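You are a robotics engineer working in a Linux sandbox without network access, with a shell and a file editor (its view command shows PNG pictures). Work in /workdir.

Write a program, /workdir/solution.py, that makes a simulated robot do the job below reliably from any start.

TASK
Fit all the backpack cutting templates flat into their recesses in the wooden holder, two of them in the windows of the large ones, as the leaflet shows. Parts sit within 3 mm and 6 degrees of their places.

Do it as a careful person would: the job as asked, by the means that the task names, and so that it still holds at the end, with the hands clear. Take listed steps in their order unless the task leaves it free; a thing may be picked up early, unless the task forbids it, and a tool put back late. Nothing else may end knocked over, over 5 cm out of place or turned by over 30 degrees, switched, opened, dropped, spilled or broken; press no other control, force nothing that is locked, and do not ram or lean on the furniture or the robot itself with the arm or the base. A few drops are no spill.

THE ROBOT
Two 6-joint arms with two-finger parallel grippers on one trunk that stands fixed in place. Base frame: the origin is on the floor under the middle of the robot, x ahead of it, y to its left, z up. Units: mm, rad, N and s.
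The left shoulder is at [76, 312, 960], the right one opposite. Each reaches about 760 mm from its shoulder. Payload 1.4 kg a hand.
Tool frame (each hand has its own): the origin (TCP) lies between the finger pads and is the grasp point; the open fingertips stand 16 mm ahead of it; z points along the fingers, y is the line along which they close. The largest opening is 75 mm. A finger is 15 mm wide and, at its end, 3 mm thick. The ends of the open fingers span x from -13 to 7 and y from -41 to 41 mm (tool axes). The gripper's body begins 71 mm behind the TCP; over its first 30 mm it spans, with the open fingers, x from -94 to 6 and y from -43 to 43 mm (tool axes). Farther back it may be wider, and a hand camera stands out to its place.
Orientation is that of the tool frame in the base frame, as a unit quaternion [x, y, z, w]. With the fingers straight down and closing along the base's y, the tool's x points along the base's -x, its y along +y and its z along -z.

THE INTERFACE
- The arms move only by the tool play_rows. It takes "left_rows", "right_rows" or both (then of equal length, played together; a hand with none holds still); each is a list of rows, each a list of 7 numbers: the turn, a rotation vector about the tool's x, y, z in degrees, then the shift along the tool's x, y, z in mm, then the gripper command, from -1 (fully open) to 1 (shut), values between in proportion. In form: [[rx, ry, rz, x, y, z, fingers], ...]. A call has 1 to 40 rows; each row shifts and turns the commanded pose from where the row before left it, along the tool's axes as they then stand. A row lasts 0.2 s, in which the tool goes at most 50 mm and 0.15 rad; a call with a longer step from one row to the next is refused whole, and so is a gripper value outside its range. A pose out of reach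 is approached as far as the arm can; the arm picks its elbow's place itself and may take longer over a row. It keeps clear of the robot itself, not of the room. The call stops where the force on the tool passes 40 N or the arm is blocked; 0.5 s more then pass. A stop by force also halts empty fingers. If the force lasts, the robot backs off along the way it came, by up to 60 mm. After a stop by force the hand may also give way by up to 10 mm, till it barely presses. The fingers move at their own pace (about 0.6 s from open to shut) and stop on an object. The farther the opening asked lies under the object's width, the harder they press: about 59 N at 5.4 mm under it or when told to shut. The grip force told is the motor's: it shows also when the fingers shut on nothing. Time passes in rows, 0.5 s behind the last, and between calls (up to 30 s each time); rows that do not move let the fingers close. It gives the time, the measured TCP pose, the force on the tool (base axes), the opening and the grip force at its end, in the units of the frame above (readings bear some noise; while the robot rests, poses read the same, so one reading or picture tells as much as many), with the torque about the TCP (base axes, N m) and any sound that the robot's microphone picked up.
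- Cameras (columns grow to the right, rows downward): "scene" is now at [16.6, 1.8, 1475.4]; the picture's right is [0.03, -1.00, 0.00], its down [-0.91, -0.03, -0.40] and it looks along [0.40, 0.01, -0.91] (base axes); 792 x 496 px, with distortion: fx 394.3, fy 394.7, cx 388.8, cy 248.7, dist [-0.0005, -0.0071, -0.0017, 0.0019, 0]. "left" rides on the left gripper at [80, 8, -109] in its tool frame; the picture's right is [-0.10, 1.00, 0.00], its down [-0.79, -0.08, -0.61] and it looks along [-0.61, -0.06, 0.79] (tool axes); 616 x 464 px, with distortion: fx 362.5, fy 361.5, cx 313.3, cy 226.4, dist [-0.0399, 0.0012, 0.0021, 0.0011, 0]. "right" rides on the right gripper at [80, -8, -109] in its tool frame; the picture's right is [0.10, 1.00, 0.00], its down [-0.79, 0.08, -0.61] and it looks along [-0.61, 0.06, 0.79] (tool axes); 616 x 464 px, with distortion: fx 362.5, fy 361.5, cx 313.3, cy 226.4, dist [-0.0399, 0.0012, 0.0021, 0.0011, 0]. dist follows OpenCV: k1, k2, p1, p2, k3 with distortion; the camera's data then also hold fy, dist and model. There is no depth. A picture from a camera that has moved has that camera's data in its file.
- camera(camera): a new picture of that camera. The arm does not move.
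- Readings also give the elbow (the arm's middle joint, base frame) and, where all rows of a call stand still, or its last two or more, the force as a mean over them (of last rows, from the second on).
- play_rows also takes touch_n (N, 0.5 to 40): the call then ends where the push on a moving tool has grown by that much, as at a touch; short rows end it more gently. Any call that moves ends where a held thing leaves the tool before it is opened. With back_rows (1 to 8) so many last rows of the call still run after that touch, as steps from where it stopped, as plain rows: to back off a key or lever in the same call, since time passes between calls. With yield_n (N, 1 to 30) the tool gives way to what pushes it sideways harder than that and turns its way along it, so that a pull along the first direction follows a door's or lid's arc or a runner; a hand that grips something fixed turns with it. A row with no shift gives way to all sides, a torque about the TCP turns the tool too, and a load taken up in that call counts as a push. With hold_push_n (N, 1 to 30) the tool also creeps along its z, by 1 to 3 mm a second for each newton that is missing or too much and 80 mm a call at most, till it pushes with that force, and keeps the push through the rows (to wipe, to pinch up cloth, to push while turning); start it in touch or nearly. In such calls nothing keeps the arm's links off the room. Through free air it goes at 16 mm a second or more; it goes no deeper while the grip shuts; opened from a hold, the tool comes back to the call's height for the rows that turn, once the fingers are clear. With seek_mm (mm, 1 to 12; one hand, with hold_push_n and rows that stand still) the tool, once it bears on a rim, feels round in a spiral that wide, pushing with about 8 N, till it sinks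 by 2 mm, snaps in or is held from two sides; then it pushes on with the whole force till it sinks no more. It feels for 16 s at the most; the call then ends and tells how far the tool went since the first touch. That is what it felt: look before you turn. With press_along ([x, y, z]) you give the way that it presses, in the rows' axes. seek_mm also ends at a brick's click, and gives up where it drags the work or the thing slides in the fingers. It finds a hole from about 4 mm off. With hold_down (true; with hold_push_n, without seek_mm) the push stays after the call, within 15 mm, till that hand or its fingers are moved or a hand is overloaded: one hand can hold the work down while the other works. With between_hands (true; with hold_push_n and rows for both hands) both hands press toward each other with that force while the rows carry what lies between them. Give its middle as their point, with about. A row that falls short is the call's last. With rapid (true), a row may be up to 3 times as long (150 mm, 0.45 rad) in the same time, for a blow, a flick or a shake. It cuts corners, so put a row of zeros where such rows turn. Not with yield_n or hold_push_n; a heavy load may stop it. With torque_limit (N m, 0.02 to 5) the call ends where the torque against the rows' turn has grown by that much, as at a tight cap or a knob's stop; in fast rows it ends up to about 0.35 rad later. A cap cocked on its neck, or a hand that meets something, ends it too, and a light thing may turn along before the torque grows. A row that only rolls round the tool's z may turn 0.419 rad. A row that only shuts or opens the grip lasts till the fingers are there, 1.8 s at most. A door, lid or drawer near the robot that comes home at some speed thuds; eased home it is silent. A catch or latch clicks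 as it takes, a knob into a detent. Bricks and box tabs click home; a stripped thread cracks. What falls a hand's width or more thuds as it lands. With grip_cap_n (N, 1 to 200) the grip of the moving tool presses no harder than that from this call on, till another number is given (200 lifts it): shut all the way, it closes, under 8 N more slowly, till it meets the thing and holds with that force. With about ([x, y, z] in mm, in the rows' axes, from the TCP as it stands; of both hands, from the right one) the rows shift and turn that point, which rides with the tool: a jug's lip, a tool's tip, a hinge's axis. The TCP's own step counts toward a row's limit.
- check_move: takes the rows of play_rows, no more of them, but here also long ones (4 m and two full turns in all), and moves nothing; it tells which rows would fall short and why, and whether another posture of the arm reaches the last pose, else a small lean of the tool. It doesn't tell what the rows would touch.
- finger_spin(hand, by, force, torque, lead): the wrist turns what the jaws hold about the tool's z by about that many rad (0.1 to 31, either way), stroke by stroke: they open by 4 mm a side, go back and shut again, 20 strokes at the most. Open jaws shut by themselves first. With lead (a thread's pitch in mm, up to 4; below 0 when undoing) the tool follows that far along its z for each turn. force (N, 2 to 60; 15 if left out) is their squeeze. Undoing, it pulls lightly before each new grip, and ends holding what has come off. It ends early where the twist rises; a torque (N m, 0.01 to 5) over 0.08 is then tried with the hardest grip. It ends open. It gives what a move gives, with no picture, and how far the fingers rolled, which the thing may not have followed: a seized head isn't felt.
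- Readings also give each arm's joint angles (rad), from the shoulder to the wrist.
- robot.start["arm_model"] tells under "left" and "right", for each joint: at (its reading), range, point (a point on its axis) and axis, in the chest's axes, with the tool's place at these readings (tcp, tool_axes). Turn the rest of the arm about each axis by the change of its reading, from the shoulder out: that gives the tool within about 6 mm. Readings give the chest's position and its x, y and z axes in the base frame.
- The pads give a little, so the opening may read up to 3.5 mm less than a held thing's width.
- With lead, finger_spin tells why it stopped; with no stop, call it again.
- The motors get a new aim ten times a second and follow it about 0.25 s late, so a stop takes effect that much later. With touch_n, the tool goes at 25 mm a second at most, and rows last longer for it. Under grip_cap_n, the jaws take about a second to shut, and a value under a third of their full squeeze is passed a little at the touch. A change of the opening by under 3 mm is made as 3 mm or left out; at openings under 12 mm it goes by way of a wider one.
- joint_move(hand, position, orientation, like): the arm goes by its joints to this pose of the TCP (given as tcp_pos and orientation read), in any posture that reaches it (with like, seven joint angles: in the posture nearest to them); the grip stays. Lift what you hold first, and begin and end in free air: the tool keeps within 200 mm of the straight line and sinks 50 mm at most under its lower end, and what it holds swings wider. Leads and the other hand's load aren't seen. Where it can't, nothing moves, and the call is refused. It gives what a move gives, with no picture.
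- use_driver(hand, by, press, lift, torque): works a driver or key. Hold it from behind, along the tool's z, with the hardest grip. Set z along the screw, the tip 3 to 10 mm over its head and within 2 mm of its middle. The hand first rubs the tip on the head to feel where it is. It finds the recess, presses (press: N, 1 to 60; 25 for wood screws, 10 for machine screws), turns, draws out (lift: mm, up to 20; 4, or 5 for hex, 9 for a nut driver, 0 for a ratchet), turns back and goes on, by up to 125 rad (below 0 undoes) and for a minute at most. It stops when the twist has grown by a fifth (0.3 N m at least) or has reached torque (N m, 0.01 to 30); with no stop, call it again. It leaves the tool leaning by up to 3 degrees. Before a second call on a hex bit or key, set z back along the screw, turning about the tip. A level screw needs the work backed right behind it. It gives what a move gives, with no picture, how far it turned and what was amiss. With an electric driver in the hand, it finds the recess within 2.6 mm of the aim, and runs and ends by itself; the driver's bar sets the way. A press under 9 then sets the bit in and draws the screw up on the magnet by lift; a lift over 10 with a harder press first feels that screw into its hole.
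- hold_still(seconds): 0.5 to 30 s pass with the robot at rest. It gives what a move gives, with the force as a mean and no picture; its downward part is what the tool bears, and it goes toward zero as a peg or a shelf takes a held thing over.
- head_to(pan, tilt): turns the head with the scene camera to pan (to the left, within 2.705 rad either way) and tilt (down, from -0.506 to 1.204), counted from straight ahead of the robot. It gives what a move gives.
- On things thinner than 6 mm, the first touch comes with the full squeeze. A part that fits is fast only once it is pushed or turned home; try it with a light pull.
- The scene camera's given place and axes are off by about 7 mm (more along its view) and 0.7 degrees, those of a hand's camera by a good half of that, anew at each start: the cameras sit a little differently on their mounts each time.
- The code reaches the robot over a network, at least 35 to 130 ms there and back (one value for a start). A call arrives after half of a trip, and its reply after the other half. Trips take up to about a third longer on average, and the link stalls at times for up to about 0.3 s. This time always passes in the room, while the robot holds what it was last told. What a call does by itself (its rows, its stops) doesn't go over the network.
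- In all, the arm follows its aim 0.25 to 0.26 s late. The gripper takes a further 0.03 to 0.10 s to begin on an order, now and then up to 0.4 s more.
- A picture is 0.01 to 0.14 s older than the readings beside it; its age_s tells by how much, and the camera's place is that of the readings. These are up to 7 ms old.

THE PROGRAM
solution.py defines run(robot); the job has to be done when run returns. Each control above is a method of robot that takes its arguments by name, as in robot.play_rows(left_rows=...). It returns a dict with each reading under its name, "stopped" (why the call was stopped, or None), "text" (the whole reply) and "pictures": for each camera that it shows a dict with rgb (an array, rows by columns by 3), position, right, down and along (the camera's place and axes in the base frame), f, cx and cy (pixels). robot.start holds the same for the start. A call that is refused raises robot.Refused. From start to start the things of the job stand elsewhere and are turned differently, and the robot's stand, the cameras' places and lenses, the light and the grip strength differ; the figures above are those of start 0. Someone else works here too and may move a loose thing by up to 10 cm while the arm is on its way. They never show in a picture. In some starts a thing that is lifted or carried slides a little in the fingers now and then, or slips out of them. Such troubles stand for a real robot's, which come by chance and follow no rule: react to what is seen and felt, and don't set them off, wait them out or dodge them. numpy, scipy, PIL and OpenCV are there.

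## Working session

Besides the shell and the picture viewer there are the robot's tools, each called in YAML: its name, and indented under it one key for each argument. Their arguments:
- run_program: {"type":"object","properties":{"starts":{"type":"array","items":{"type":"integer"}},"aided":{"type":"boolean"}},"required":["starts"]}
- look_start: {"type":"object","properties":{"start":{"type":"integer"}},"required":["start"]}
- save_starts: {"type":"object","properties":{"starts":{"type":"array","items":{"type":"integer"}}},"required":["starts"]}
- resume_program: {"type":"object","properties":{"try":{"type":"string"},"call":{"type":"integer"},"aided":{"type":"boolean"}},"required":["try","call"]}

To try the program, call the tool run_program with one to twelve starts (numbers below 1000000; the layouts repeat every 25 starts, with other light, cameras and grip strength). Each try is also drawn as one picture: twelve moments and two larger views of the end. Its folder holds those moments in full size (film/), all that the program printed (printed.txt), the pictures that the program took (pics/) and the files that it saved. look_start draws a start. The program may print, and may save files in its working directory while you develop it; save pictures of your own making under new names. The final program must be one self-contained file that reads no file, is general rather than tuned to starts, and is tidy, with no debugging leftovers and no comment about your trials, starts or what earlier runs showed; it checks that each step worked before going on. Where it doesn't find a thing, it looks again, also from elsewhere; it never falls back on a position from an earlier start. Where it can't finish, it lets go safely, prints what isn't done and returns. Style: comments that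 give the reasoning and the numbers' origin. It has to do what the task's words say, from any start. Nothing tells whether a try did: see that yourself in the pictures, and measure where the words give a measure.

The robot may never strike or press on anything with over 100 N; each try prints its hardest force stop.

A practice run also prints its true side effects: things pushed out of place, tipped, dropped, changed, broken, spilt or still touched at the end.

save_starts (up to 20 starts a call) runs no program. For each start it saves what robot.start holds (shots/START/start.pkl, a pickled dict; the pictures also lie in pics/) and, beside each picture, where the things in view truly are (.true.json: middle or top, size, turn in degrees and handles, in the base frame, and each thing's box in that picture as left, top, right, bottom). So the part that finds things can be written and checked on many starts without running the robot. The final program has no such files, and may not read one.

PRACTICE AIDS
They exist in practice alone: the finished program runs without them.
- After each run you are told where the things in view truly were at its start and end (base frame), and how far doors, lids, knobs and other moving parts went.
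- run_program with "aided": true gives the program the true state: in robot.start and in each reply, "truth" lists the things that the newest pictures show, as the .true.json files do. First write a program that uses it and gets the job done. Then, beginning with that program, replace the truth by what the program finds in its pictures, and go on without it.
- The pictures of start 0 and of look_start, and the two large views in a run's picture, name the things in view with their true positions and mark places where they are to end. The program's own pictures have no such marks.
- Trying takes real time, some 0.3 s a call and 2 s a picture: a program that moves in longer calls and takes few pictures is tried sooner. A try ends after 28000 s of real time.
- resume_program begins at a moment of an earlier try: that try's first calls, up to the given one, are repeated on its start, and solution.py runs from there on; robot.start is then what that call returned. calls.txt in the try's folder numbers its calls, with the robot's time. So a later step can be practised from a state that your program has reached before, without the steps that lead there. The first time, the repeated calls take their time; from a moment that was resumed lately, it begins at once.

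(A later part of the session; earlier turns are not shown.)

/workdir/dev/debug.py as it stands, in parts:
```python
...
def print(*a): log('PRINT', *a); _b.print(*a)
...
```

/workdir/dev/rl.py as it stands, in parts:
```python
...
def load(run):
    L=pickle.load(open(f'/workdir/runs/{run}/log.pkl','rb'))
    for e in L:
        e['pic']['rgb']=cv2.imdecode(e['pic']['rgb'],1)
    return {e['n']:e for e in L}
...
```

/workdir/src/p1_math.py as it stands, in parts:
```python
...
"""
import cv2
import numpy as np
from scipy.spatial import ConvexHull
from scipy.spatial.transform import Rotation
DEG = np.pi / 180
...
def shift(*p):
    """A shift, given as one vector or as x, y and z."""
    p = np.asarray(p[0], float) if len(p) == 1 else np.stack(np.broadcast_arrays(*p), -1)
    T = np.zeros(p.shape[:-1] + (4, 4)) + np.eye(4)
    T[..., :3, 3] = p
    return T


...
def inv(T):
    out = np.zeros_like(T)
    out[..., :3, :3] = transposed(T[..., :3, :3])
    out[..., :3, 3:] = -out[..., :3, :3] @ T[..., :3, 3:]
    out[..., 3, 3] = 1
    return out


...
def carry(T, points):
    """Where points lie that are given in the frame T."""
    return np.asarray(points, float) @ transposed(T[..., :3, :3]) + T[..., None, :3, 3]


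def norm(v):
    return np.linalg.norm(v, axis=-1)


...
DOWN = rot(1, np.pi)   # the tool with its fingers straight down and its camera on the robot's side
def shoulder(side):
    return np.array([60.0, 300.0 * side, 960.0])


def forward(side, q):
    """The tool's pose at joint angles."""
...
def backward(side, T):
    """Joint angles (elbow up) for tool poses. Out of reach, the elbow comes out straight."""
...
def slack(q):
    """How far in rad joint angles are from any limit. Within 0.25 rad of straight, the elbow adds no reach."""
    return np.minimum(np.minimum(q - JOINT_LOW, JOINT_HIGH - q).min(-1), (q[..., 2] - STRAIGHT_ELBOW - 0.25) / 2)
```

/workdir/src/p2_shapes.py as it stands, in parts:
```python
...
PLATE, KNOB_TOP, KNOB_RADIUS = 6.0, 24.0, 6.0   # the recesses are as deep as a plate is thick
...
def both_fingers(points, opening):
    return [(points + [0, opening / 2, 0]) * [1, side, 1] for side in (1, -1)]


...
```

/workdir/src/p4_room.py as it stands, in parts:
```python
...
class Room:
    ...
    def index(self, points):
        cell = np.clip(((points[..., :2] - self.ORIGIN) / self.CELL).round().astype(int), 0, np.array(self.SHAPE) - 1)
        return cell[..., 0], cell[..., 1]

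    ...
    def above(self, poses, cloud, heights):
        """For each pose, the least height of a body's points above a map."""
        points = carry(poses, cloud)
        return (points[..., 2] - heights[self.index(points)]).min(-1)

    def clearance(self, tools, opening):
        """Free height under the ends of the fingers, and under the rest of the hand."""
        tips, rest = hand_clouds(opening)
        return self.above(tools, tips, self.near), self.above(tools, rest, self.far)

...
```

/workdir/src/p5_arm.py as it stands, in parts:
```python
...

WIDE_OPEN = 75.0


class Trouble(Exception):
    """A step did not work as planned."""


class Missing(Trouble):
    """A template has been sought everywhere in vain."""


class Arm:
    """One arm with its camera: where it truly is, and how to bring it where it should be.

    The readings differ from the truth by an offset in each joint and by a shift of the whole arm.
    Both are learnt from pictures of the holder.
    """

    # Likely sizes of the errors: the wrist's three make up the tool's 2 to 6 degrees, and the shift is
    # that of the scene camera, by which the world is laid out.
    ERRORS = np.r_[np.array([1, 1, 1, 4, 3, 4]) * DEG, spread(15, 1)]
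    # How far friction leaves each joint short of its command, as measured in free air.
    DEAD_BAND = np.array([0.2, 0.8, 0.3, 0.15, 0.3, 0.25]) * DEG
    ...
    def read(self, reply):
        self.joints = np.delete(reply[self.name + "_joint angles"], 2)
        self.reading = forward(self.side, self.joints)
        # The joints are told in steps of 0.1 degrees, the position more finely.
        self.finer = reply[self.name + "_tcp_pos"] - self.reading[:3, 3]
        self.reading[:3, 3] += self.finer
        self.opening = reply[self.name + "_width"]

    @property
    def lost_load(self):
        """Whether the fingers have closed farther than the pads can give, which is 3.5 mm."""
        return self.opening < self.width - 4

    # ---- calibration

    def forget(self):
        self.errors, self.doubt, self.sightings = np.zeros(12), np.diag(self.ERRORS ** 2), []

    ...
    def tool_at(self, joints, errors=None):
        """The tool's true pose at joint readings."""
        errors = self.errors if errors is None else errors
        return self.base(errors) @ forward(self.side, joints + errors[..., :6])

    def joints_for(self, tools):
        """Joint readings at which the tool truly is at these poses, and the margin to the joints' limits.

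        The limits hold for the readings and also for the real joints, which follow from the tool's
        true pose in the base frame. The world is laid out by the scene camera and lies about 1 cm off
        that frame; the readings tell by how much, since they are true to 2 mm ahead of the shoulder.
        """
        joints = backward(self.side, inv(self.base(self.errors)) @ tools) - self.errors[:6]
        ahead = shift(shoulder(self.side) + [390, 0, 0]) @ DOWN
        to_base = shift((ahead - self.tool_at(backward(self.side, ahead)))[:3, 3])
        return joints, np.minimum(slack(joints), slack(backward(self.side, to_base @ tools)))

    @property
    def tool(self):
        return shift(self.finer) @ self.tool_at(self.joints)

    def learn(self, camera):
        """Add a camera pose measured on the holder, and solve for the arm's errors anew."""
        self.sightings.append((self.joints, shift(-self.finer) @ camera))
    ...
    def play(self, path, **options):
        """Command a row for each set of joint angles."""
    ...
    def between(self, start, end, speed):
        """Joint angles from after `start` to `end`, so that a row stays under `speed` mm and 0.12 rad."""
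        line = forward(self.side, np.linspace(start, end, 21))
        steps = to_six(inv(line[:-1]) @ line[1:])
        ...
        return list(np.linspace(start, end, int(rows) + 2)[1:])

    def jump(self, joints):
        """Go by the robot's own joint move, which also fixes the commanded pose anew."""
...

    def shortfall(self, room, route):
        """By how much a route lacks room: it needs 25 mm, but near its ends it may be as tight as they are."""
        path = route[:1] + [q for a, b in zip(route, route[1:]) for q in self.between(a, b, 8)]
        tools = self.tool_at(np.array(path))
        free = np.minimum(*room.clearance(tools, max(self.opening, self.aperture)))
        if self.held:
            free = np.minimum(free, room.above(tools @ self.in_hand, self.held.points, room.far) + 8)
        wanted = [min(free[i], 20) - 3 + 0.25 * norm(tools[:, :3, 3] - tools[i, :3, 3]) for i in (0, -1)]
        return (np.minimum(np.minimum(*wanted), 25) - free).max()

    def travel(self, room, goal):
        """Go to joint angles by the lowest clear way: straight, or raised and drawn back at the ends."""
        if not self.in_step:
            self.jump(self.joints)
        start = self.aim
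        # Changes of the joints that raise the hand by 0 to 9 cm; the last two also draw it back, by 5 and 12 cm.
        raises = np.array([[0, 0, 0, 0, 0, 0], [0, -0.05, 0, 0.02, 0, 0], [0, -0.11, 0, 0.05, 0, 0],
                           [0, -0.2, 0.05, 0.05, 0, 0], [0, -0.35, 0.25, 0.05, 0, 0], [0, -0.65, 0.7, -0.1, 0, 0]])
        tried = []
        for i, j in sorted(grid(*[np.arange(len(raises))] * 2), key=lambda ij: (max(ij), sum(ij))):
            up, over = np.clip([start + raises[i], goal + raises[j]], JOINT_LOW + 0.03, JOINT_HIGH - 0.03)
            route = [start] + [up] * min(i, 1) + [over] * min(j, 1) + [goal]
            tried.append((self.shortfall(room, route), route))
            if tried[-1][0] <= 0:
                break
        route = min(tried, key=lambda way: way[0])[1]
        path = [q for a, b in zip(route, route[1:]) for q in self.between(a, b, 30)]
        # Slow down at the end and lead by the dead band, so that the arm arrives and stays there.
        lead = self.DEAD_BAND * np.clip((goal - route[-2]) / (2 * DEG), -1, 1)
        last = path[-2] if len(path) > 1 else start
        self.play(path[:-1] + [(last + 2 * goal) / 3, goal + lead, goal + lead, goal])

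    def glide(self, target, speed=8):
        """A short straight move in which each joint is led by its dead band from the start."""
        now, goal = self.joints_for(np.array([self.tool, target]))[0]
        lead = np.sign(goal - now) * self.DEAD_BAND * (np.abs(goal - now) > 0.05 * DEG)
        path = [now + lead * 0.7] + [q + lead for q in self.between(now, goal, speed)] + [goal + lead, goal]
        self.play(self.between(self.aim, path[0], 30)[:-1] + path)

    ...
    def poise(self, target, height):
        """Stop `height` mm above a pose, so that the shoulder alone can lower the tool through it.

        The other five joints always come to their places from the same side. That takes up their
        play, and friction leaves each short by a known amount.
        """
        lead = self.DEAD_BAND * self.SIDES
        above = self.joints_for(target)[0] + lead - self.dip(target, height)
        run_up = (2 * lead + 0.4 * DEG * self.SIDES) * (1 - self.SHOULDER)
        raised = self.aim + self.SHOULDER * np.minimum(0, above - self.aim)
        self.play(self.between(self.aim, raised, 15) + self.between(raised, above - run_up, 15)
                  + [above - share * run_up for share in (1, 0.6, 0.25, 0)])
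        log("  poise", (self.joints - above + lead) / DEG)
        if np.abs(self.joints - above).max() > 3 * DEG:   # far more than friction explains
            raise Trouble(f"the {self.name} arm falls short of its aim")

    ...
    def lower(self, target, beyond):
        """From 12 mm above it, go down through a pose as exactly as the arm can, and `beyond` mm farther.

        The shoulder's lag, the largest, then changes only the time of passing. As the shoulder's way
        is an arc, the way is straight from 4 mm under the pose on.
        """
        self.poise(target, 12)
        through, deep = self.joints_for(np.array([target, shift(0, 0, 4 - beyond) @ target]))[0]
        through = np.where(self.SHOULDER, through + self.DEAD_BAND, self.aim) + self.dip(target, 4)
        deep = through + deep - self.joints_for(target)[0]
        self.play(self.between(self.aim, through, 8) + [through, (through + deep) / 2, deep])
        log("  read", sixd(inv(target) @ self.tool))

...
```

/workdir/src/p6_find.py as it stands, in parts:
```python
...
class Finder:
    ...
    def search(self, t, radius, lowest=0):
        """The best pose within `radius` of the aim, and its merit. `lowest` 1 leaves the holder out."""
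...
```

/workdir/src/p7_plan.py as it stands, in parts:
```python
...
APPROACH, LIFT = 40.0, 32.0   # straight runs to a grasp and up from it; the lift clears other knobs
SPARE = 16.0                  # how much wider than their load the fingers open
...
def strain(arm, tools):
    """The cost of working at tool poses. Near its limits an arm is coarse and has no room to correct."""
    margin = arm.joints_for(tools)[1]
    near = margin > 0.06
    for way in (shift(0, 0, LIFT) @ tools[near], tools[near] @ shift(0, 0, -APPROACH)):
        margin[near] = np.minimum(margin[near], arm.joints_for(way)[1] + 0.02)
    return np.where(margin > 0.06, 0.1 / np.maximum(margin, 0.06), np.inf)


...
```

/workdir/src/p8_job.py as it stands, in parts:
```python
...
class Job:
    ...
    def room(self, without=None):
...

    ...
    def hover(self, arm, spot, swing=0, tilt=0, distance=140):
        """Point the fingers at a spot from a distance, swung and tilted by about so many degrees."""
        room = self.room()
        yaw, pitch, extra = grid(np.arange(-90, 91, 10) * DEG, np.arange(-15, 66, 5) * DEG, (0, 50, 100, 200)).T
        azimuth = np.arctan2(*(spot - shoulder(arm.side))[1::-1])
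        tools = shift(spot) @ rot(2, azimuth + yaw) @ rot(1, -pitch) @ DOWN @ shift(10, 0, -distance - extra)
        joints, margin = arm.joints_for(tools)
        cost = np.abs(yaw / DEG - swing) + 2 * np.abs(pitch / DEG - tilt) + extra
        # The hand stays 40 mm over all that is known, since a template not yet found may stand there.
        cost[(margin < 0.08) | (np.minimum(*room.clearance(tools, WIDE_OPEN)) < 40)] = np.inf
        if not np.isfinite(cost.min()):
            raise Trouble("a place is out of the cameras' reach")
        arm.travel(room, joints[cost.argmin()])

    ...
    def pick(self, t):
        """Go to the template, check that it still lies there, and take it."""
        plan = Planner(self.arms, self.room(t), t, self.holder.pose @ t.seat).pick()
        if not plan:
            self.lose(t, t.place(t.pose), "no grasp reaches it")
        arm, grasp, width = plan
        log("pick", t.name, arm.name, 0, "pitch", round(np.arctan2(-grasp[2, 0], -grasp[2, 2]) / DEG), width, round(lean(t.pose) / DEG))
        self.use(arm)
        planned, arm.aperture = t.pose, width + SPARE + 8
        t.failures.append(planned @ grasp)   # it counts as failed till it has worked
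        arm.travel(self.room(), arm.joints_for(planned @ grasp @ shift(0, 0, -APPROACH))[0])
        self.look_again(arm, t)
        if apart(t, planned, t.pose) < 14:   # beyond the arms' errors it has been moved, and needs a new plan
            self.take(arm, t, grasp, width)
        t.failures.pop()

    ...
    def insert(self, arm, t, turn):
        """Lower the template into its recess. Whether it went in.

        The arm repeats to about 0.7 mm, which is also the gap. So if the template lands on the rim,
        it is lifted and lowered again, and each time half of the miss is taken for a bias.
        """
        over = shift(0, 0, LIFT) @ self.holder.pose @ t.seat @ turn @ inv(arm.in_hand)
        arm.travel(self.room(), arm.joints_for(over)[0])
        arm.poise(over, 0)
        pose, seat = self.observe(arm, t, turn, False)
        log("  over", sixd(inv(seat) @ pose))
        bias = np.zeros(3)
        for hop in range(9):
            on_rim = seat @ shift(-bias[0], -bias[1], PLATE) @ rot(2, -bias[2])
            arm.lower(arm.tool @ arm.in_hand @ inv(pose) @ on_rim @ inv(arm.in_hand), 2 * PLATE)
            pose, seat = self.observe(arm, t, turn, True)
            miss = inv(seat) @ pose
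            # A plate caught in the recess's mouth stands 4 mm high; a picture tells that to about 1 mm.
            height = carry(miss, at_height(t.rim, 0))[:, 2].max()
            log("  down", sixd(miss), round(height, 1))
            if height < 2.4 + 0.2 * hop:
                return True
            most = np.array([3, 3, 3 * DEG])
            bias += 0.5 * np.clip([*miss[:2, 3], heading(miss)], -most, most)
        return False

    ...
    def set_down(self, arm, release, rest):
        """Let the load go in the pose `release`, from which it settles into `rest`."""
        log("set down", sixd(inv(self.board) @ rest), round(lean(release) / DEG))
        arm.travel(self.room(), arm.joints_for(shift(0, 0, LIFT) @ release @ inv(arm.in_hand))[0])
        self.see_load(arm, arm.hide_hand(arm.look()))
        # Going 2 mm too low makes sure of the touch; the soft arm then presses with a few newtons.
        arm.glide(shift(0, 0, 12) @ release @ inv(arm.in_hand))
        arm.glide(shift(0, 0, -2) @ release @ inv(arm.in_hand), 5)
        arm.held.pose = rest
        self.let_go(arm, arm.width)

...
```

```bash
cd /workdir; ls runs/027_start8 runs/028_start1 | head -20; cat > dev/b5.py <<'E'
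exec(open('/workdir/dev/lib.py').read())
import re
def data(f):
    D=pickle.load(open(f,'rb')); B=[];OK=[]
    for side,path,text in D:
        m=re.search(r'\(row (\d+): ([^;)]*)',text)
        n=int(m[1])-1 if m else len(path)
        OK+=[(side,q) for q in path[:n]]
        if m and 'body' in m[2] and n>8: B.append((side,(path[n-1]+path[n])/2))
    return B,OK
SP=np.array([(88,0,-120,22),(-44,0,-170,36),(-44,0,-240,42),(-55,0,-115,35),(-71,22,-63,32),(-71,-22,-63,32),(-10,30,-77,27),(-10,-30,-77,27),(35,0,-100,25)],float)
def gaps(T,sp=SP):
    P=carry(T,sp[:,:3]); x,y,z=P[...,0],np.abs(P[...,1]),P[...,2]
    d=np.stack([x-160,y-423,z-855],-1); plate=norm(np.maximum(d,0))+np.minimum(d.max(-1),0)
    base=np.maximum(np.hypot(x-60,y-300)-55,z-1000)
    return np.minimum(plate,base)-sp[:,3]
if __name__=='__main__':
  for f in ('/workdir/runs/028_start1/body.pkl','/workdir/runs/027_start8/body.pkl'):
    B,OK=data(f); print(f,len(B),len(OK))
    TB=np.array([forward(s,q) for s,q in B]); TO=np.array([forward(s,q) for s,q in OK[::2]])
    d=gaps(TB); w=d.argmin(1)
    for k in range(len(SP)):
        if (w==k).any(): print(k,(w==k).sum(),np.percentile(d[w==k,k],[0,5,25,50,75,95,100]))
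    print('ok',np.percentile(gaps(TO).min(1),[0,.1,1,5]))
    for i in np.argsort(-d.min(1))[:8]: print(d[i].min().round(),w[i],B[i][0],B[i][1].round(2),TB[i][:3,3].round(),carry(TB[i],[[88,0,-120]])[0].round())
E
export OMP_NUM_THREADS=1 OPENBLAS_NUM_THREADS=1; python dev/b5.py
```

```text
runs/027_start8:
body.pkl
calls.txt
film
film.png
pics
printed.txt
solution.py

runs/028_start1:
body.pkl
calls.txt
film
film.png
pics
printed.txt
solution.py
/workdir/runs/028_start1/body.pkl 739 87865
0 467 [-18.12 -11.62  -8.55  -6.4   -2.59   1.39   4.2 ]
1 61 [-7.04 -5.76 -4.35 -2.74 -1.27  1.06  2.48]
2 14 [-24.12 -17.67 -11.43  -6.91   3.05  19.91  21.89]
3 43 [-8.76 -6.48 -3.36 -0.66  1.01  6.24  7.34]
4 73 [-7.7  -4.4  -2.54 -1.7  -0.07  2.01  2.81]
5 78 [-6.99 -4.4  -2.47 -1.07  0.04  2.36  9.74]
6 1 [-2.67 -2.67 -2.67 -2.67 -2.67 -2.67 -2.67]
8 2 [-4.25 -3.92 -2.59 -0.93  0.73  2.06  2.4 ]
ok [-32.3   -9.74  -1.73  10.27]
22.0 2 -1 [ 0.76  0.81  2.67 -1.34  1.23 -1.69] [337. -18. 761.] [ 374. -151.  816.]
19.0 2 -1 [ 1.08  0.89  2.2  -1.12  1.38 -1.23] [311. 154. 777.] [354.  12. 789.]
10.0 5 1 [ 1.    0.8   2.44 -1.27  1.08 -1.58] [ 278. -117.  801.] [360.   5. 827.]
7.0 3 -1 [ 1.27  0.88  1.59  1.37  2.36 -1.63] [297. -35. 852.] [303.  65. 961.]
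6.0 3 -1 [ 1.24  0.68  1.85  0.87  2.22 -1.57] [294. -33. 825.] [304.   4. 969.]
6.0 3 1 [ 1.26  0.99  1.47  1.5   2.3  -0.5 ] [266.  71. 855.] [230.  25. 992.]
6.0 2 -1 [ 1.16  0.92  2.03 -0.8   1.6  -1.59] [319. 172. 762.] [356.  45. 830.]
5.0 3 -1 [ 1.35  1.06  1.27  0.55  2.26 -0.28] [276. 145. 767.] [196.  49. 849.]
/workdir/runs/027_start8/body.pkl 769 46253
0 319 [-26.74 -14.32  -9.49  -6.59  -1.73   3.86  52.56]
1 41 [-17.03  -6.62  -3.83  -2.17  -1.16   6.74  14.74]
2 12 [-35.21 -27.96 -14.41  -5.37  -3.49  -0.18   0.6 ]
3 16 [-9.28 -6.42 -2.77 -0.52  3.15  8.5  17.39]
4 102 [-7.76 -0.88  8.56 12.29 14.51 22.36 43.04]
5 119 [-1.86  2.83  9.16 12.15 14.83 17.11 29.37]
6 68 [-16.25  -3.53   5.8    9.88  15.25  31.74  51.41]
7 71 [-10.63  -6.14   4.78   8.18  12.27  31.72  44.76]
8 21 [-21.5  -17.33  -7.11  -2.96  -0.02  10.09  12.38]
ok [-35.2  -13.88  -3.21  10.22]
53.0 0 1 [-0.37  0.44  2.21  1.21  1.1   0.04] [201. 273. 873.] [ 188.  322. 1013.]
51.0 6 -1 [-0.37 -0.32  2.6   0.81  1.56 -1.27] [ 197. -397.  856.] [ 136. -464.  974.]
46.0 6 1 [0.71 0.63 1.98 0.78 0.89 1.63] [204.  -9. 822.] [241. -30. 965.]
45.0 7 1 [ 0.23  0.74  2.15  1.01  1.83 -0.43] [201. 329. 793.] [230. 328. 939.]
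43.0 4 -1 [ 0.78 -0.18  2.46  0.9   1.6  -0.84] [ 201. -216.  869.] [ 204. -298.  993.]
42.0 6 -1 [ 0.71  0.78  1.88  0.87  0.8  -0.79] [196. -59. 771.] [ 249. -183.  835.]
42.0 7 1 [-0.15 -0.41  2.58  0.92  1.65 -1.21] [199. 376. 877.] [ 151.  442. 1001.]
39.0 7 1 [ 0.25  0.46  2.28  0.9   1.38 -0.79] [202. 263. 795.] [218. 346. 917.]
```

```bash
cd /workdir; cp -r src src_028; python - <<'E'
import re
p='/workdir/src/p5_arm.py'; s=open(p).read()
s=s.replace('''WIDE_OPEN = 75.0


class Trouble''','''WIDE_OPEN = 75.0
# The robot refuses to bring a hand near the deck that its shoulders stand on, or near their drums.
# Their sizes, and these balls (x, y, z, radius) round camera, wrist and finger, are fitted to what
# check_move tells on some 700 ways toward the body; 19 in 20 of its stops come within 2 mm or later.
DECK, DRUM_RADIUS, DRUM_TOP = np.array([160, 423, 855]), 55, 1000
HAND_BALLS = np.array([(88, 0, -120, 22), (35, 0, -100, 25), (-55, 0, -115, 37), (-44, 0, -170, 36),
                       (-44, 0, -240, 45)])
FINGER_BALLS = np.array([(-71, 4, -63, 32), (-10, 12, -77, 27)])


def body_gap(side, joints, opening):
    """How far in mm the hand is from the robot's own body."""
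    centres = np.concatenate([HAND_BALLS[:, :3]] + both_fingers(FINGER_BALLS[:, :3], opening))
    radii = np.r_[HAND_BALLS[:, 3], FINGER_BALLS[:, 3], FINGER_BALLS[:, 3]]
    centres = carry(forward(side, joints), centres)
    beyond = centres * [1, side, 1] - DECK
    deck = norm(np.maximum(beyond, 0)) + np.minimum(beyond.max(-1), 0)
    drum = np.maximum(norm((centres - shoulder(side))[..., :2]) - DRUM_RADIUS, centres[..., 2] - DRUM_TOP)
    return (np.minimum(deck, drum) - radii).min(-1)


class Trouble''')
open(p,'w').write(s)
E
cat > dev/b6.py <<'E'
__name__='x'
exec(open('/workdir/dev/b5.py').read())
for f,o in (('/workdir/runs/028_start1/body.pkl',36),('/workdir/runs/027_start8/body.pkl',75)):
    B,OK=data(f)
    d=np.array([body_gap(s,q,o) for s,q in B]); print(np.percentile(d,[0,5,25,50,75,90,95,99,100]))
P=[(1,[[1.14, 0.93, 1.1, 0.73, 1.97, 1.43], [1.19, 0.92, 1.13, 0.7, 2.07, 1.69], [1.21, 0.95, 1.15, 0.67, 2.12, 1.81], [1.21, 0.98, 1.15, 0.66, 2.12, 1.81]],36),
(-1,[[0.1, -0.06, 2.62, 0.08, 1.66, 0.39], [0.18, -0.08, 2.7, -0.03, 1.67, 0.5], [0.23, -0.09, 2.76, -0.11, 1.68, 0.56], [0.26, -0.1, 2.79, -0.15, 1.69, 0.6]],36),
(1,[[1.18, 0.65, 1.61, 0.67, 1.98, 0.7], [1.17, 0.67, 1.62, 0.67, 1.97, 0.7], [1.17, 0.67, 1.64, 0.64, 1.98, 0.69], [1.17, 0.68, 1.65, 0.6, 1.99, 0.68], [1.17, 0.68, 1.67, 0.56, 2.0, 0.67]],28),
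(1,[[1.2, 0.73, 1.58, 0.63, 1.99, 0.32], [1.19, 0.75, 1.58, 0.61, 1.99, 0.31], [1.18, 0.77, 1.57, 0.59, 1.98, 0.3], [1.17, 0.79, 1.57, 0.57, 1.98, 0.3]],28),
(1,[[1.18, 0.72, 1.58, 0.62, 1.98, 0.3],  [1.22, 0.71, 1.62, 0.62, 1.99, -0.11],  [1.26, 0.7, 1.64, 0.61, 2.0, -0.42], [1.27, 0.7, 1.65, 0.61, 2.0, -0.52], [1.28, 0.69, 1.66, 0.61, 2.0, -0.62], [1.29, 0.69, 1.67, 0.61, 2.0, -0.72], [1.3, 0.69, 1.68, 0.61, 2.0, -0.83], [1.36, 0.67, 1.73, 0.6, 2.01, -1.34]],36),
(-1,[[1.1, 0.71, 1.55, 0.76, 1.96, -1.75], [1.29, 0.78, 1.53, 0.7, 2.0, -1.85], [1.29, 0.84, 1.53, 0.68, 2.0, -1.85]],36),
(-1,[[1.29, 0.83, 1.51, 0.7, 1.99, -1.85], [1.26, 0.75, 1.6, 0.57, 2.06, -0.75],  [1.25, 0.7, 1.66, 0.49, 2.11, -0.09], [1.24, 0.69, 1.68, 0.47, 2.12, 0.13], [1.24, 0.67, 1.7, 0.44, 2.13, 0.35], [1.23, 0.65, 1.72, 0.41, 2.15, 0.56], [1.22, 0.66, 1.76, 0.33, 2.19, 1.11]],36)]
for s,q,o in P:
    q=np.array(q); print(s,forward(s,q[-1])[:3,3].round(),body_gap(s,q,o))
    for r in ([0, -0.11, 0, 0.05, 0, 0],[0, -0.2, 0.05, 0.05, 0, 0], [0, -0.35, 0.25, 0.05, 0, 0],[0, -0.65, 0.7, -0.1, 0, 0],[-0.15,-0.1,0,0.05,0,0],[0,-0.1,-0.2,0.2,0,0]): print('   ',r,body_gap(s,q+r,o))
print([body_gap(s,backward(s, shift(230, 500 * s, 985) @ DOWN),75) for s in (1,-1)])
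E
export OMP_NUM_THREADS=1 OPENBLAS_NUM_THREADS=1; python dev/b6.py
```

```text
[-27.12 -11.09  -7.56  -4.19  -1.09   0.86   1.85   4.12  18.89]
[-38.21 -15.48  -9.09  -4.83  -1.43   2.09   6.54  28.63  41.42]
1 [ 309. -216.  808.] [30.24 29.63 15.06  3.9 ]
    [0, -0.11, 0, 0.05, 0, 0] [79.08 81.58 66.   51.17]
    [0, -0.2, 0.05, 0.05, 0, 0] [106.77 110.95  96.    81.17]
    [0, -0.35, 0.25, 0.05, 0, 0] [114.   116.6  101.67  87.7 ]
    [0, -0.65, 0.7, -0.1, 0, 0] [109.78 105.81  91.7   82.41]
    [-0.15, -0.1, 0, 0.05, 0, 0] [113.97 116.76 108.87 100.27]
    [0, -0.1, -0.2, 0.2, 0, 0] [127.04 131.16 115.76 100.45]
-1 [ 312. -228.  808.] [24.47 10.77 -0.73 -5.61]
    [0, -0.11, 0, 0.05, 0, 0] [34.76 20.62  8.75  3.71]
    [0, -0.2, 0.05, 0.05, 0, 0] [30.45 16.25  4.67 -0.03]
    [0, -0.35, 0.25, 0.05, 0, 0] [  2.53 -11.03 -20.85 -25.05]
    [0, -0.65, 0.7, -0.1, 0, 0] [-67.7  -81.03 -90.15 -94.44]
    [-0.15, -0.1, 0, 0.05, 0, 0] [38.38 27.19 17.14 13.16]
    [0, -0.1, -0.2, 0.2, 0, 0] [87.31 73.78 62.17 57.2 ]
1 [266. -72. 798.] [ 15.46   8.14   2.62  -5.17 -11.19]
    [0, -0.11, 0, 0.05, 0, 0] [53.62 46.13 40.43 32.79 26.67]
    [0, -0.2, 0.05, 0.05, 0, 0] [72.34 64.95 59.22 51.82 45.74]
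    [0, -0.35, 0.25, 0.05, 0, 0] [77.59 71.33 65.64 58.57 52.45]
    [0, -0.65, 0.7, -0.1, 0, 0] [52.22 44.63 40.55 36.96 33.51]
    [-0.15, -0.1, 0, 0.05, 0, 0] [53.75 46.89 41.88 36.12 31.67]
    [0, -0.1, -0.2, 0.2, 0, 0] [96.54 88.43 82.5  74.66 68.35]
1 [278. -75. 779.] [ 3.38 -3.88 -7.8  -9.79]
    [0, -0.11, 0, 0.05, 0, 0] [41.08 33.79 28.57 21.73]
    [0, -0.2, 0.05, 0.05, 0, 0] [60.07 53.   47.75 40.64]
    [0, -0.35, 0.25, 0.05, 0, 0] [62.77 58.94 57.78 52.19]
    [0, -0.65, 0.7, -0.1, 0, 0] [38.96 34.53 32.6  28.63]
    [-0.15, -0.1, 0, 0.05, 0, 0] [51.64 48.8  48.56 46.77]
    [0, -0.1, -0.2, 0.2, 0, 0] [82.2  74.99 69.96 62.92]
1 [253. -81. 821.] [  7.28  25.35  19.76  14.67   7.98   1.26  -5.14 -32.19]
    [0, -0.11, 0, 0.05, 0, 0] [44.46 46.27 41.84 33.7  29.26 22.07 15.29  0.17]
    [0, -0.2, 0.05, 0.05, 0, 0] [63.12 61.66 58.35 50.75 47.32 40.74 34.6  21.9 ]
    [0, -0.35, 0.25, 0.05, 0, 0] [66.84 58.05 52.18 45.68 43.26 37.93 33.12 24.65]
    [0, -0.65, 0.7, -0.1, 0, 0] [40.72 35.34 27.1  22.75 21.67 18.03 14.53  6.06]
    [-0.15, -0.1, 0, 0.05, 0, 0] [58.71 86.08 83.56 81.72 77.93 69.86 62.   32.04]
    [0, -0.1, -0.2, 0.2, 0, 0] [86.34 86.51 82.65 74.95 71.71 64.98 58.64 44.34]
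-1 [291. 114. 797.] [73.53  8.87  2.91]
    [0, -0.11, 0, 0.05, 0, 0] [87.24 23.84 11.02]
    [0, -0.2, 0.05, 0.05, 0, 0] [96.34 40.66 22.31]
    [0, -0.35, 0.25, 0.05, 0, 0] [83.23 41.02 22.11]
    [0, -0.65, 0.7, -0.1, 0, 0] [44.19 24.62  9.42]
    [-0.15, -0.1, 0, 0.05, 0, 0] [132.35  72.53  66.81]
    [0, -0.1, -0.2, 0.2, 0, 0] [121.87  63.03  42.36]
-1 [278. 109. 802.] [  7.92  26.21  23.66  -0.12 -14.04 -21.57 -41.86]
    [0, -0.11, 0, 0.05, 0, 0] [14.24 38.26 46.23 34.5  22.95 16.24 -0.55]
    [0, -0.2, 0.05, 0.05, 0, 0] [28.29 52.76 61.45 52.11 41.47 35.24 21.08]
    [0, -0.35, 0.25, 0.05, 0, 0] [28.99 46.87 56.83 54.86 48.23 40.16 23.34]
    [0, -0.65, 0.7, -0.1, 0, 0] [15.91 23.32 32.42 29.56 29.04 19.41  4.38]
    [-0.15, -0.1, 0, 0.05, 0, 0] [68.33 94.16 75.67 52.6  34.51 25.34 15.72]
    [0, -0.1, -0.2, 0.2, 0, 0] [49.1  75.52 85.83 75.72 64.08 58.3  43.25]
[np.float64(139.1573500947863), np.float64(139.1573500947863)]
```

```bash
cd /workdir; ls -d runs/*_start1 runs/*_start8; ls runs/*_start1/log.pkl runs/*_start8/log.pkl; cat runs/028_start1/solution.py | tail -50
```

```text
runs/002_start1
runs/012_start1
runs/012_start8
runs/027_start8
runs/028_start1
runs/012_start1/log.pkl
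runs/012_start8/log.pkl
        if norm((self.holder.pose - before)[:3, 3]) > 8 or abs(heading(inv(before) @ self.holder.pose)) > 2 * DEG:
            raise Trouble("the holder has moved meanwhile")

    def run(self):
        """Fit each template, check them all again, and go over what has not held, twice at most."""
        if all(self.attempt("calibrating", self.prepare) for _ in range(3)):
            return
        self.attempt("taking stock", self.survey)
        for _ in range(3):
            for t in self.templates:
                if not t.seated and (not t.host or t.host.seated):
                    self.fit(t)
            for t in sorted((t for t in self.templates if t.seated), key=lambda t: t.pose[1, 3]):
                self.attempt(t.name, self.check, t, self.arm_for(t.place(t.pose)))
            if all(t.seated for t in self.templates):
                break


def run(robot):
    job = Job(robot)
    job.run()
    job.attempt("parking", job.use, None)
    left = [t.name for t in job.templates if not t.seated]
    print("Not in place: " + ", ".join(left) if left else "All templates are in place.")

import pickle, re
def log(*a): pass
def run(robot):
    arms = [Arm(robot, "left", 1), Arm(robot, "right", -1)]
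    for a in arms: a.jump(a.parking); a.grip(36); a.play([a.aim] * 4)
    rng = np.random.default_rng(6); out = []
    while len(out) < 2400:
        a = arms[len(out) % 2]
        p = [rng.uniform(370, 420), a.side * rng.uniform(-330, 520), rng.uniform(752, 810) if rng.random() < .75 else rng.uniform(810, 930)]
        T = shift(p) @ rot(2, rng.uniform(-np.pi, np.pi)) @ rot(1, rng.uniform(0, 70) * DEG) @ rot(2, rng.uniform(-np.pi, np.pi)) @ DOWN
        line = shift(-4.0 * np.arange(33), 0, 0) @ T
        q = backward(a.side, line); ok = slack(q) > 0.03
        n = int(np.argmin(np.r_[ok, False]))
        if n < 8: continue
        if carry(line[0], BODY_CLOUD)[:, 2].min() < 750: continue
        if carry(line[n - 1], BODY_CLOUD)[:, 0].min() > 170: continue
        path = np.r_[np.linspace(a.parking, q[0], 9)[1:-1], q[:n]]
        poses = forward(a.side, path)
        steps = to_six(inv(np.r_[a.command[None], poses[:-1]]) @ poses)
        rows = np.c_[steps[:, 3:] / DEG, steps[:, :3], np.full(len(poses), 1 - 72 / 75)]
        try: text = robot.check_move(**{a.name + "_rows": rows.tolist()})["text"]
        except robot.Refused as e: text = "REFUSED " + str(e)
        out.append((a.side, path, text))
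    pickle.dump(out, open("body.pkl", "wb"))
    print(sum("robot's body" in o[2] for o in out))
```

```bash
cd /workdir; cat > dev/b7.py <<'E'
__name__='x'
exec(open('/workdir/dev/b5.py').read())
from scipy.optimize import least_squares
L=pickle.load(open('/workdir/runs/012_start1/log.pkl','rb'))
print(L[-1].keys())
err={s:[e for e in L if e['h']==h][-1]['errors'] for s,h in ((1,'left'),(-1,'right'))}
for s in err: print(s,err[s][:6]/DEG,err[s][6:9])
B,OK=data('/workdir/runs/028_start1/body.pkl')
S=np.array([b[0] for b in B]); Q=np.array([b[1] for b in B])
SO=np.array([b[0] for b in OK[::3]]); QO=np.array([b[1] for b in OK[::3]])
def poses(S,Q,mode):
    T=np.zeros((len(S),4,4))
    for s in (1,-1):
        a=Arm.__new__(Arm); a.side=s; a.errors=err[s]
        if mode==0: T[S==s]=forward(s,Q[S==s])
        elif mode==1:
            ahead = shift(shoulder(s) + [390, 0, 0]) @ DOWN
            to_base = shift((ahead - a.tool_at(backward(s, ahead)))[:3, 3])
            T[S==s]=to_base@a.tool_at(Q[S==s])
        else: T[S==s]=forward(s,Q[S==s]+err[s][:6])
    return T
sp=SP.copy()
def sdf(P,X,Z,Y):
    d=np.stack([P[...,0]-X,P[...,2]-Z,np.abs(P[...,1])-Y],-1)
    return np.minimum(norm(np.maximum(d,0))+np.minimum(d.max(-1),0),np.maximum(np.hypot(P[...,0]-60,np.abs(P[...,1])-300)-55,P[...,2]-1000))
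def parts(T,sp,*a): return sdf(carry(T,sp[:,:3]),*a)-sp[:,3]
for mode in (0,1,2):
    TB,TO=poses(S,Q,mode),poses(SO,QO,mode); TO=TO[parts(TO,sp,160,855,423).min(1)<30]
    v0=np.r_[sp.ravel(),160,865,425]
    def res(v):
        s=v[:-3].reshape(-1,4)
        return np.r_[parts(TB,s,*v[-3:]).min(1),np.minimum(parts(TO,s,*v[-3:]).min(1),0),(v-v0)*0.1,(v[-3]-160)*5]
    r=least_squares(res,v0,loss='soft_l1',f_scale=2,max_nfev=40)
    s=r.x[:-3].reshape(-1,4); d=parts(TB,s,*r.x[-3:]); w=d.argmin(1)
    print('mode',mode,round(r.cost),r.x[-3:],np.percentile(d.min(1),[1,5,25,50,75,95,99]));print(s.round())
E
export OMP_NUM_THREADS=1 OPENBLAS_NUM_THREADS=1; python dev/b7.py
```

```text
dict_keys(['tag', 'h', 'pic', 'pose', 'mount', 'opening', 'joints', 'name', 'errors'])
1 [-0.28  0.27  1.21  0.18 -0.41  2.32] [16.95  1.23  2.06]
-1 [ 0.17  0.14  0.78 -1.23 -0.37 -2.15] [14.87 -0.43  4.34]
mode 0 2865 [159.9  854.21 421.97] [-7.7  -4.35 -1.77  0.06  2.67  7.73 10.67]
[[  88.   -0. -119.   16.]
 [ -42.   -0. -167.   35.]
 [ -75.   32. -235.    2.]
 [ -66.    0. -100.   30.]
 [ -71.   22.  -63.   30.]
 [ -69.  -22.  -62.   32.]
 [   5.   26.  -83.   27.]
 [ -16.  -28.  -76.   24.]
 [  34.    3.  -98.   24.]]
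mode 1 4706 [160.11 854.26 417.5 ] [-9.73 -6.04 -2.41  0.52  4.37 11.87 16.49]
[[  86.    4. -120.   16.]
 [ -41.   -4. -168.   35.]
 [ -58.   10. -237.   20.]
 [ -96.  -20. -114.    1.]
 [ -70.   19.  -64.   29.]
 [ -75.  -24.  -69.   30.]
 [ -10.   28.  -76.   25.]
 [ -29.  -26.  -74.   25.]
 [  25.    9.  -85.   34.]]
mode 2 3342 [160.12 854.2  420.04] [-9.55 -6.24 -1.91  0.44  2.74  8.45 11.46]
[[  86.    5. -120.   13.]
 [ -43.   -0. -171.   30.]
 [ -55.   11. -241.   21.]
 [ -58.    2. -114.   30.]
 [ -76.   22.  -64.   24.]
 [ -65.  -16.  -66.   35.]
 [  -1.   27.  -79.   26.]
 [ -10.  -27.  -75.   23.]
 [  33.    2.  -95.   19.]]
```

```bash
cd /workdir; python - <<'E'
import re
p='/workdir/src/p5_arm.py'; s=open(p).read()
old=s[s.index('    def joints_for(self, tools):'):s.index('    @property\n    def tool(self):')]
new='''    def joints_for(self, tools):
        """Joint readings at which the tool truly is at these poses."""
        return backward(self.side, inv(self.base(self.errors)) @ tools) - self.errors[:6]

    def margin(self, tools, opening):
        """How far in rad tool poses are from the joints' limits; 20 mm from the robot's body count as 0.1.

        The limits hold for the readings and also for the real joints, which follow from the tool's
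        true pose in the base frame. The world is laid out by the scene camera and lies about 1 cm off
        that frame; the readings tell by how much, since they are true to 2 mm ahead of the shoulder.
        """
        joints = self.joints_for(tools)
        ahead = shift(shoulder(self.side) + [390, 0, 0]) @ DOWN
        to_base = shift((ahead - self.tool_at(backward(self.side, ahead)))[:3, 3])
        return np.min([slack(joints), slack(backward(self.side, to_base @ tools)),
                       body_gap(self.side, joints, opening) / 200], 0)

'''
s=s.replace(old,new)
old=s[s.index('    def shortfall(self, room, route):'):s.index('        start = self.aim\n')]
new='''    def shortfall(self, room, route):
        """By how much a route lacks room.

        It needs 25 mm over the things and 15 mm from the robot's body, but near its ends it may be as
        tight as they are.
        """
        path = np.array(route[:1] + [q for a, b in zip(route, route[1:]) for q in self.between(a, b, 8)])
        tools, opening = self.tool_at(path), max(self.opening, self.aperture)
        over = np.minimum(*room.clearance(tools, opening))
        if self.held:
            over = np.minimum(over, room.above(tools @ self.in_hand, self.held.points, room.far) + 8)
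        free = np.array([over, body_gap(self.side, path, opening) + 10])
        wanted = [np.minimum(free[:, [i]], 20) - 3 + 0.25 * norm(tools[:, :3, 3] - tools[i, :3, 3]) for i in (0, -1)]
        return (np.minimum(np.minimum(*wanted), 25) - free).max()

    def travel(self, room, goal):
        """Go to joint angles by the lowest clear way: straight, or raised and drawn back at the ends."""
        if not self.in_step:
            # Close to the robot's body a joint move is refused; rows still lead out, if less exactly.
            with suppress(self.robot.Refused):
                self.jump(self.joints)
'''
s=s.replace(old,new)
s=s.replace('''        self.play(path[:-1] + [(last + 2 * goal) / 3, goal + lead, goal + lead, goal])
''','''        self.play(path[:-1] + [(last + 2 * goal) / 3, goal + lead, goal + lead, goal])
        if not self.in_step:
            self.jump(goal)
''')
s=s.replace('self.joints_for(np.array([self.tool, target]))[0]','self.joints_for(np.array([self.tool, target]))')
s=s.replace('self.joints_for(target)[0]','self.joints_for(target)')
s=s.replace('self.joints_for(np.array([target, shift(0, 0, 4 - beyond) @ target]))[0]','self.joints_for(np.array([target, shift(0, 0, 4 - beyond) @ target]))')
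open(p,'w').write(s)

p='/workdir/src/p1_math.py'; s=open(p).read()
s=s.replace('"""\nimport cv2\n','"""\nfrom contextlib import suppress\n\nimport cv2\n')
open(p,'w').write(s)

p='/workdir/src/p7_plan.py'; s=open(p).read()
s=s.replace('''    margin = arm.joints_for(tools)[1]
''','''    margin = arm.margin(tools, 2 * KNOB_RADIUS + SPARE)
''').replace('''arm.joints_for(way)[1] + 0.02)''','''arm.margin(way, 2 * KNOB_RADIUS + SPARE + 8) + 0.02)''')
open(p,'w').write(s)

p='/workdir/src/p8_job.py'; s=open(p).read()
s=s.replace('''        joints, margin = arm.joints_for(tools)
''','')
s=s.replace('''        cost[(margin < 0.08) | (np.minimum(*room.clearance(tools, WIDE_OPEN)) < 40)] = np.inf
''','''        cost[(arm.margin(tools, WIDE_OPEN) < 0.08) | (np.minimum(*room.clearance(tools, WIDE_OPEN)) < 40)] = np.inf
''')
s=s.replace("arm.travel(room, joints[cost.argmin()])","arm.travel(room, arm.joints_for(tools[cost.argmin()]))")
s=s.replace("shift(0, 0, -APPROACH))[0])","shift(0, 0, -APPROACH)))").replace("arm.joints_for(over)[0]","arm.joints_for(over)").replace("release @ inv(arm.in_hand))[0])","release @ inv(arm.in_hand)))")
open(p,'w').write(s)
E
grep -n "joints_for" src/*.py
```

```text
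src/p5_arm.py:84:    def joints_for(self, tools):
src/p5_arm.py:95:        joints = self.joints_for(tools)
src/p5_arm.py:218:        now, goal = self.joints_for(np.array([self.tool, target]))
src/p5_arm.py:238:        above = self.joints_for(target) + lead - self.dip(target, height)
src/p5_arm.py:258:        through, deep = self.joints_for(np.array([target, shift(0, 0, 4 - beyond) @ target]))
src/p5_arm.py:260:        deep = through + deep - self.joints_for(target)
src/p8_job.py:167:        arm.travel(room, arm.joints_for(tools[cost.argmin()]))
src/p8_job.py:300:        arm.travel(self.room(), arm.joints_for(planned @ grasp @ shift(0, 0, -APPROACH)))
src/p8_job.py:367:        arm.travel(self.room(), arm.joints_for(over))
src/p8_job.py:422:        arm.travel(self.room(), arm.joints_for(shift(0, 0, LIFT) @ release @ inv(arm.in_hand)))
```

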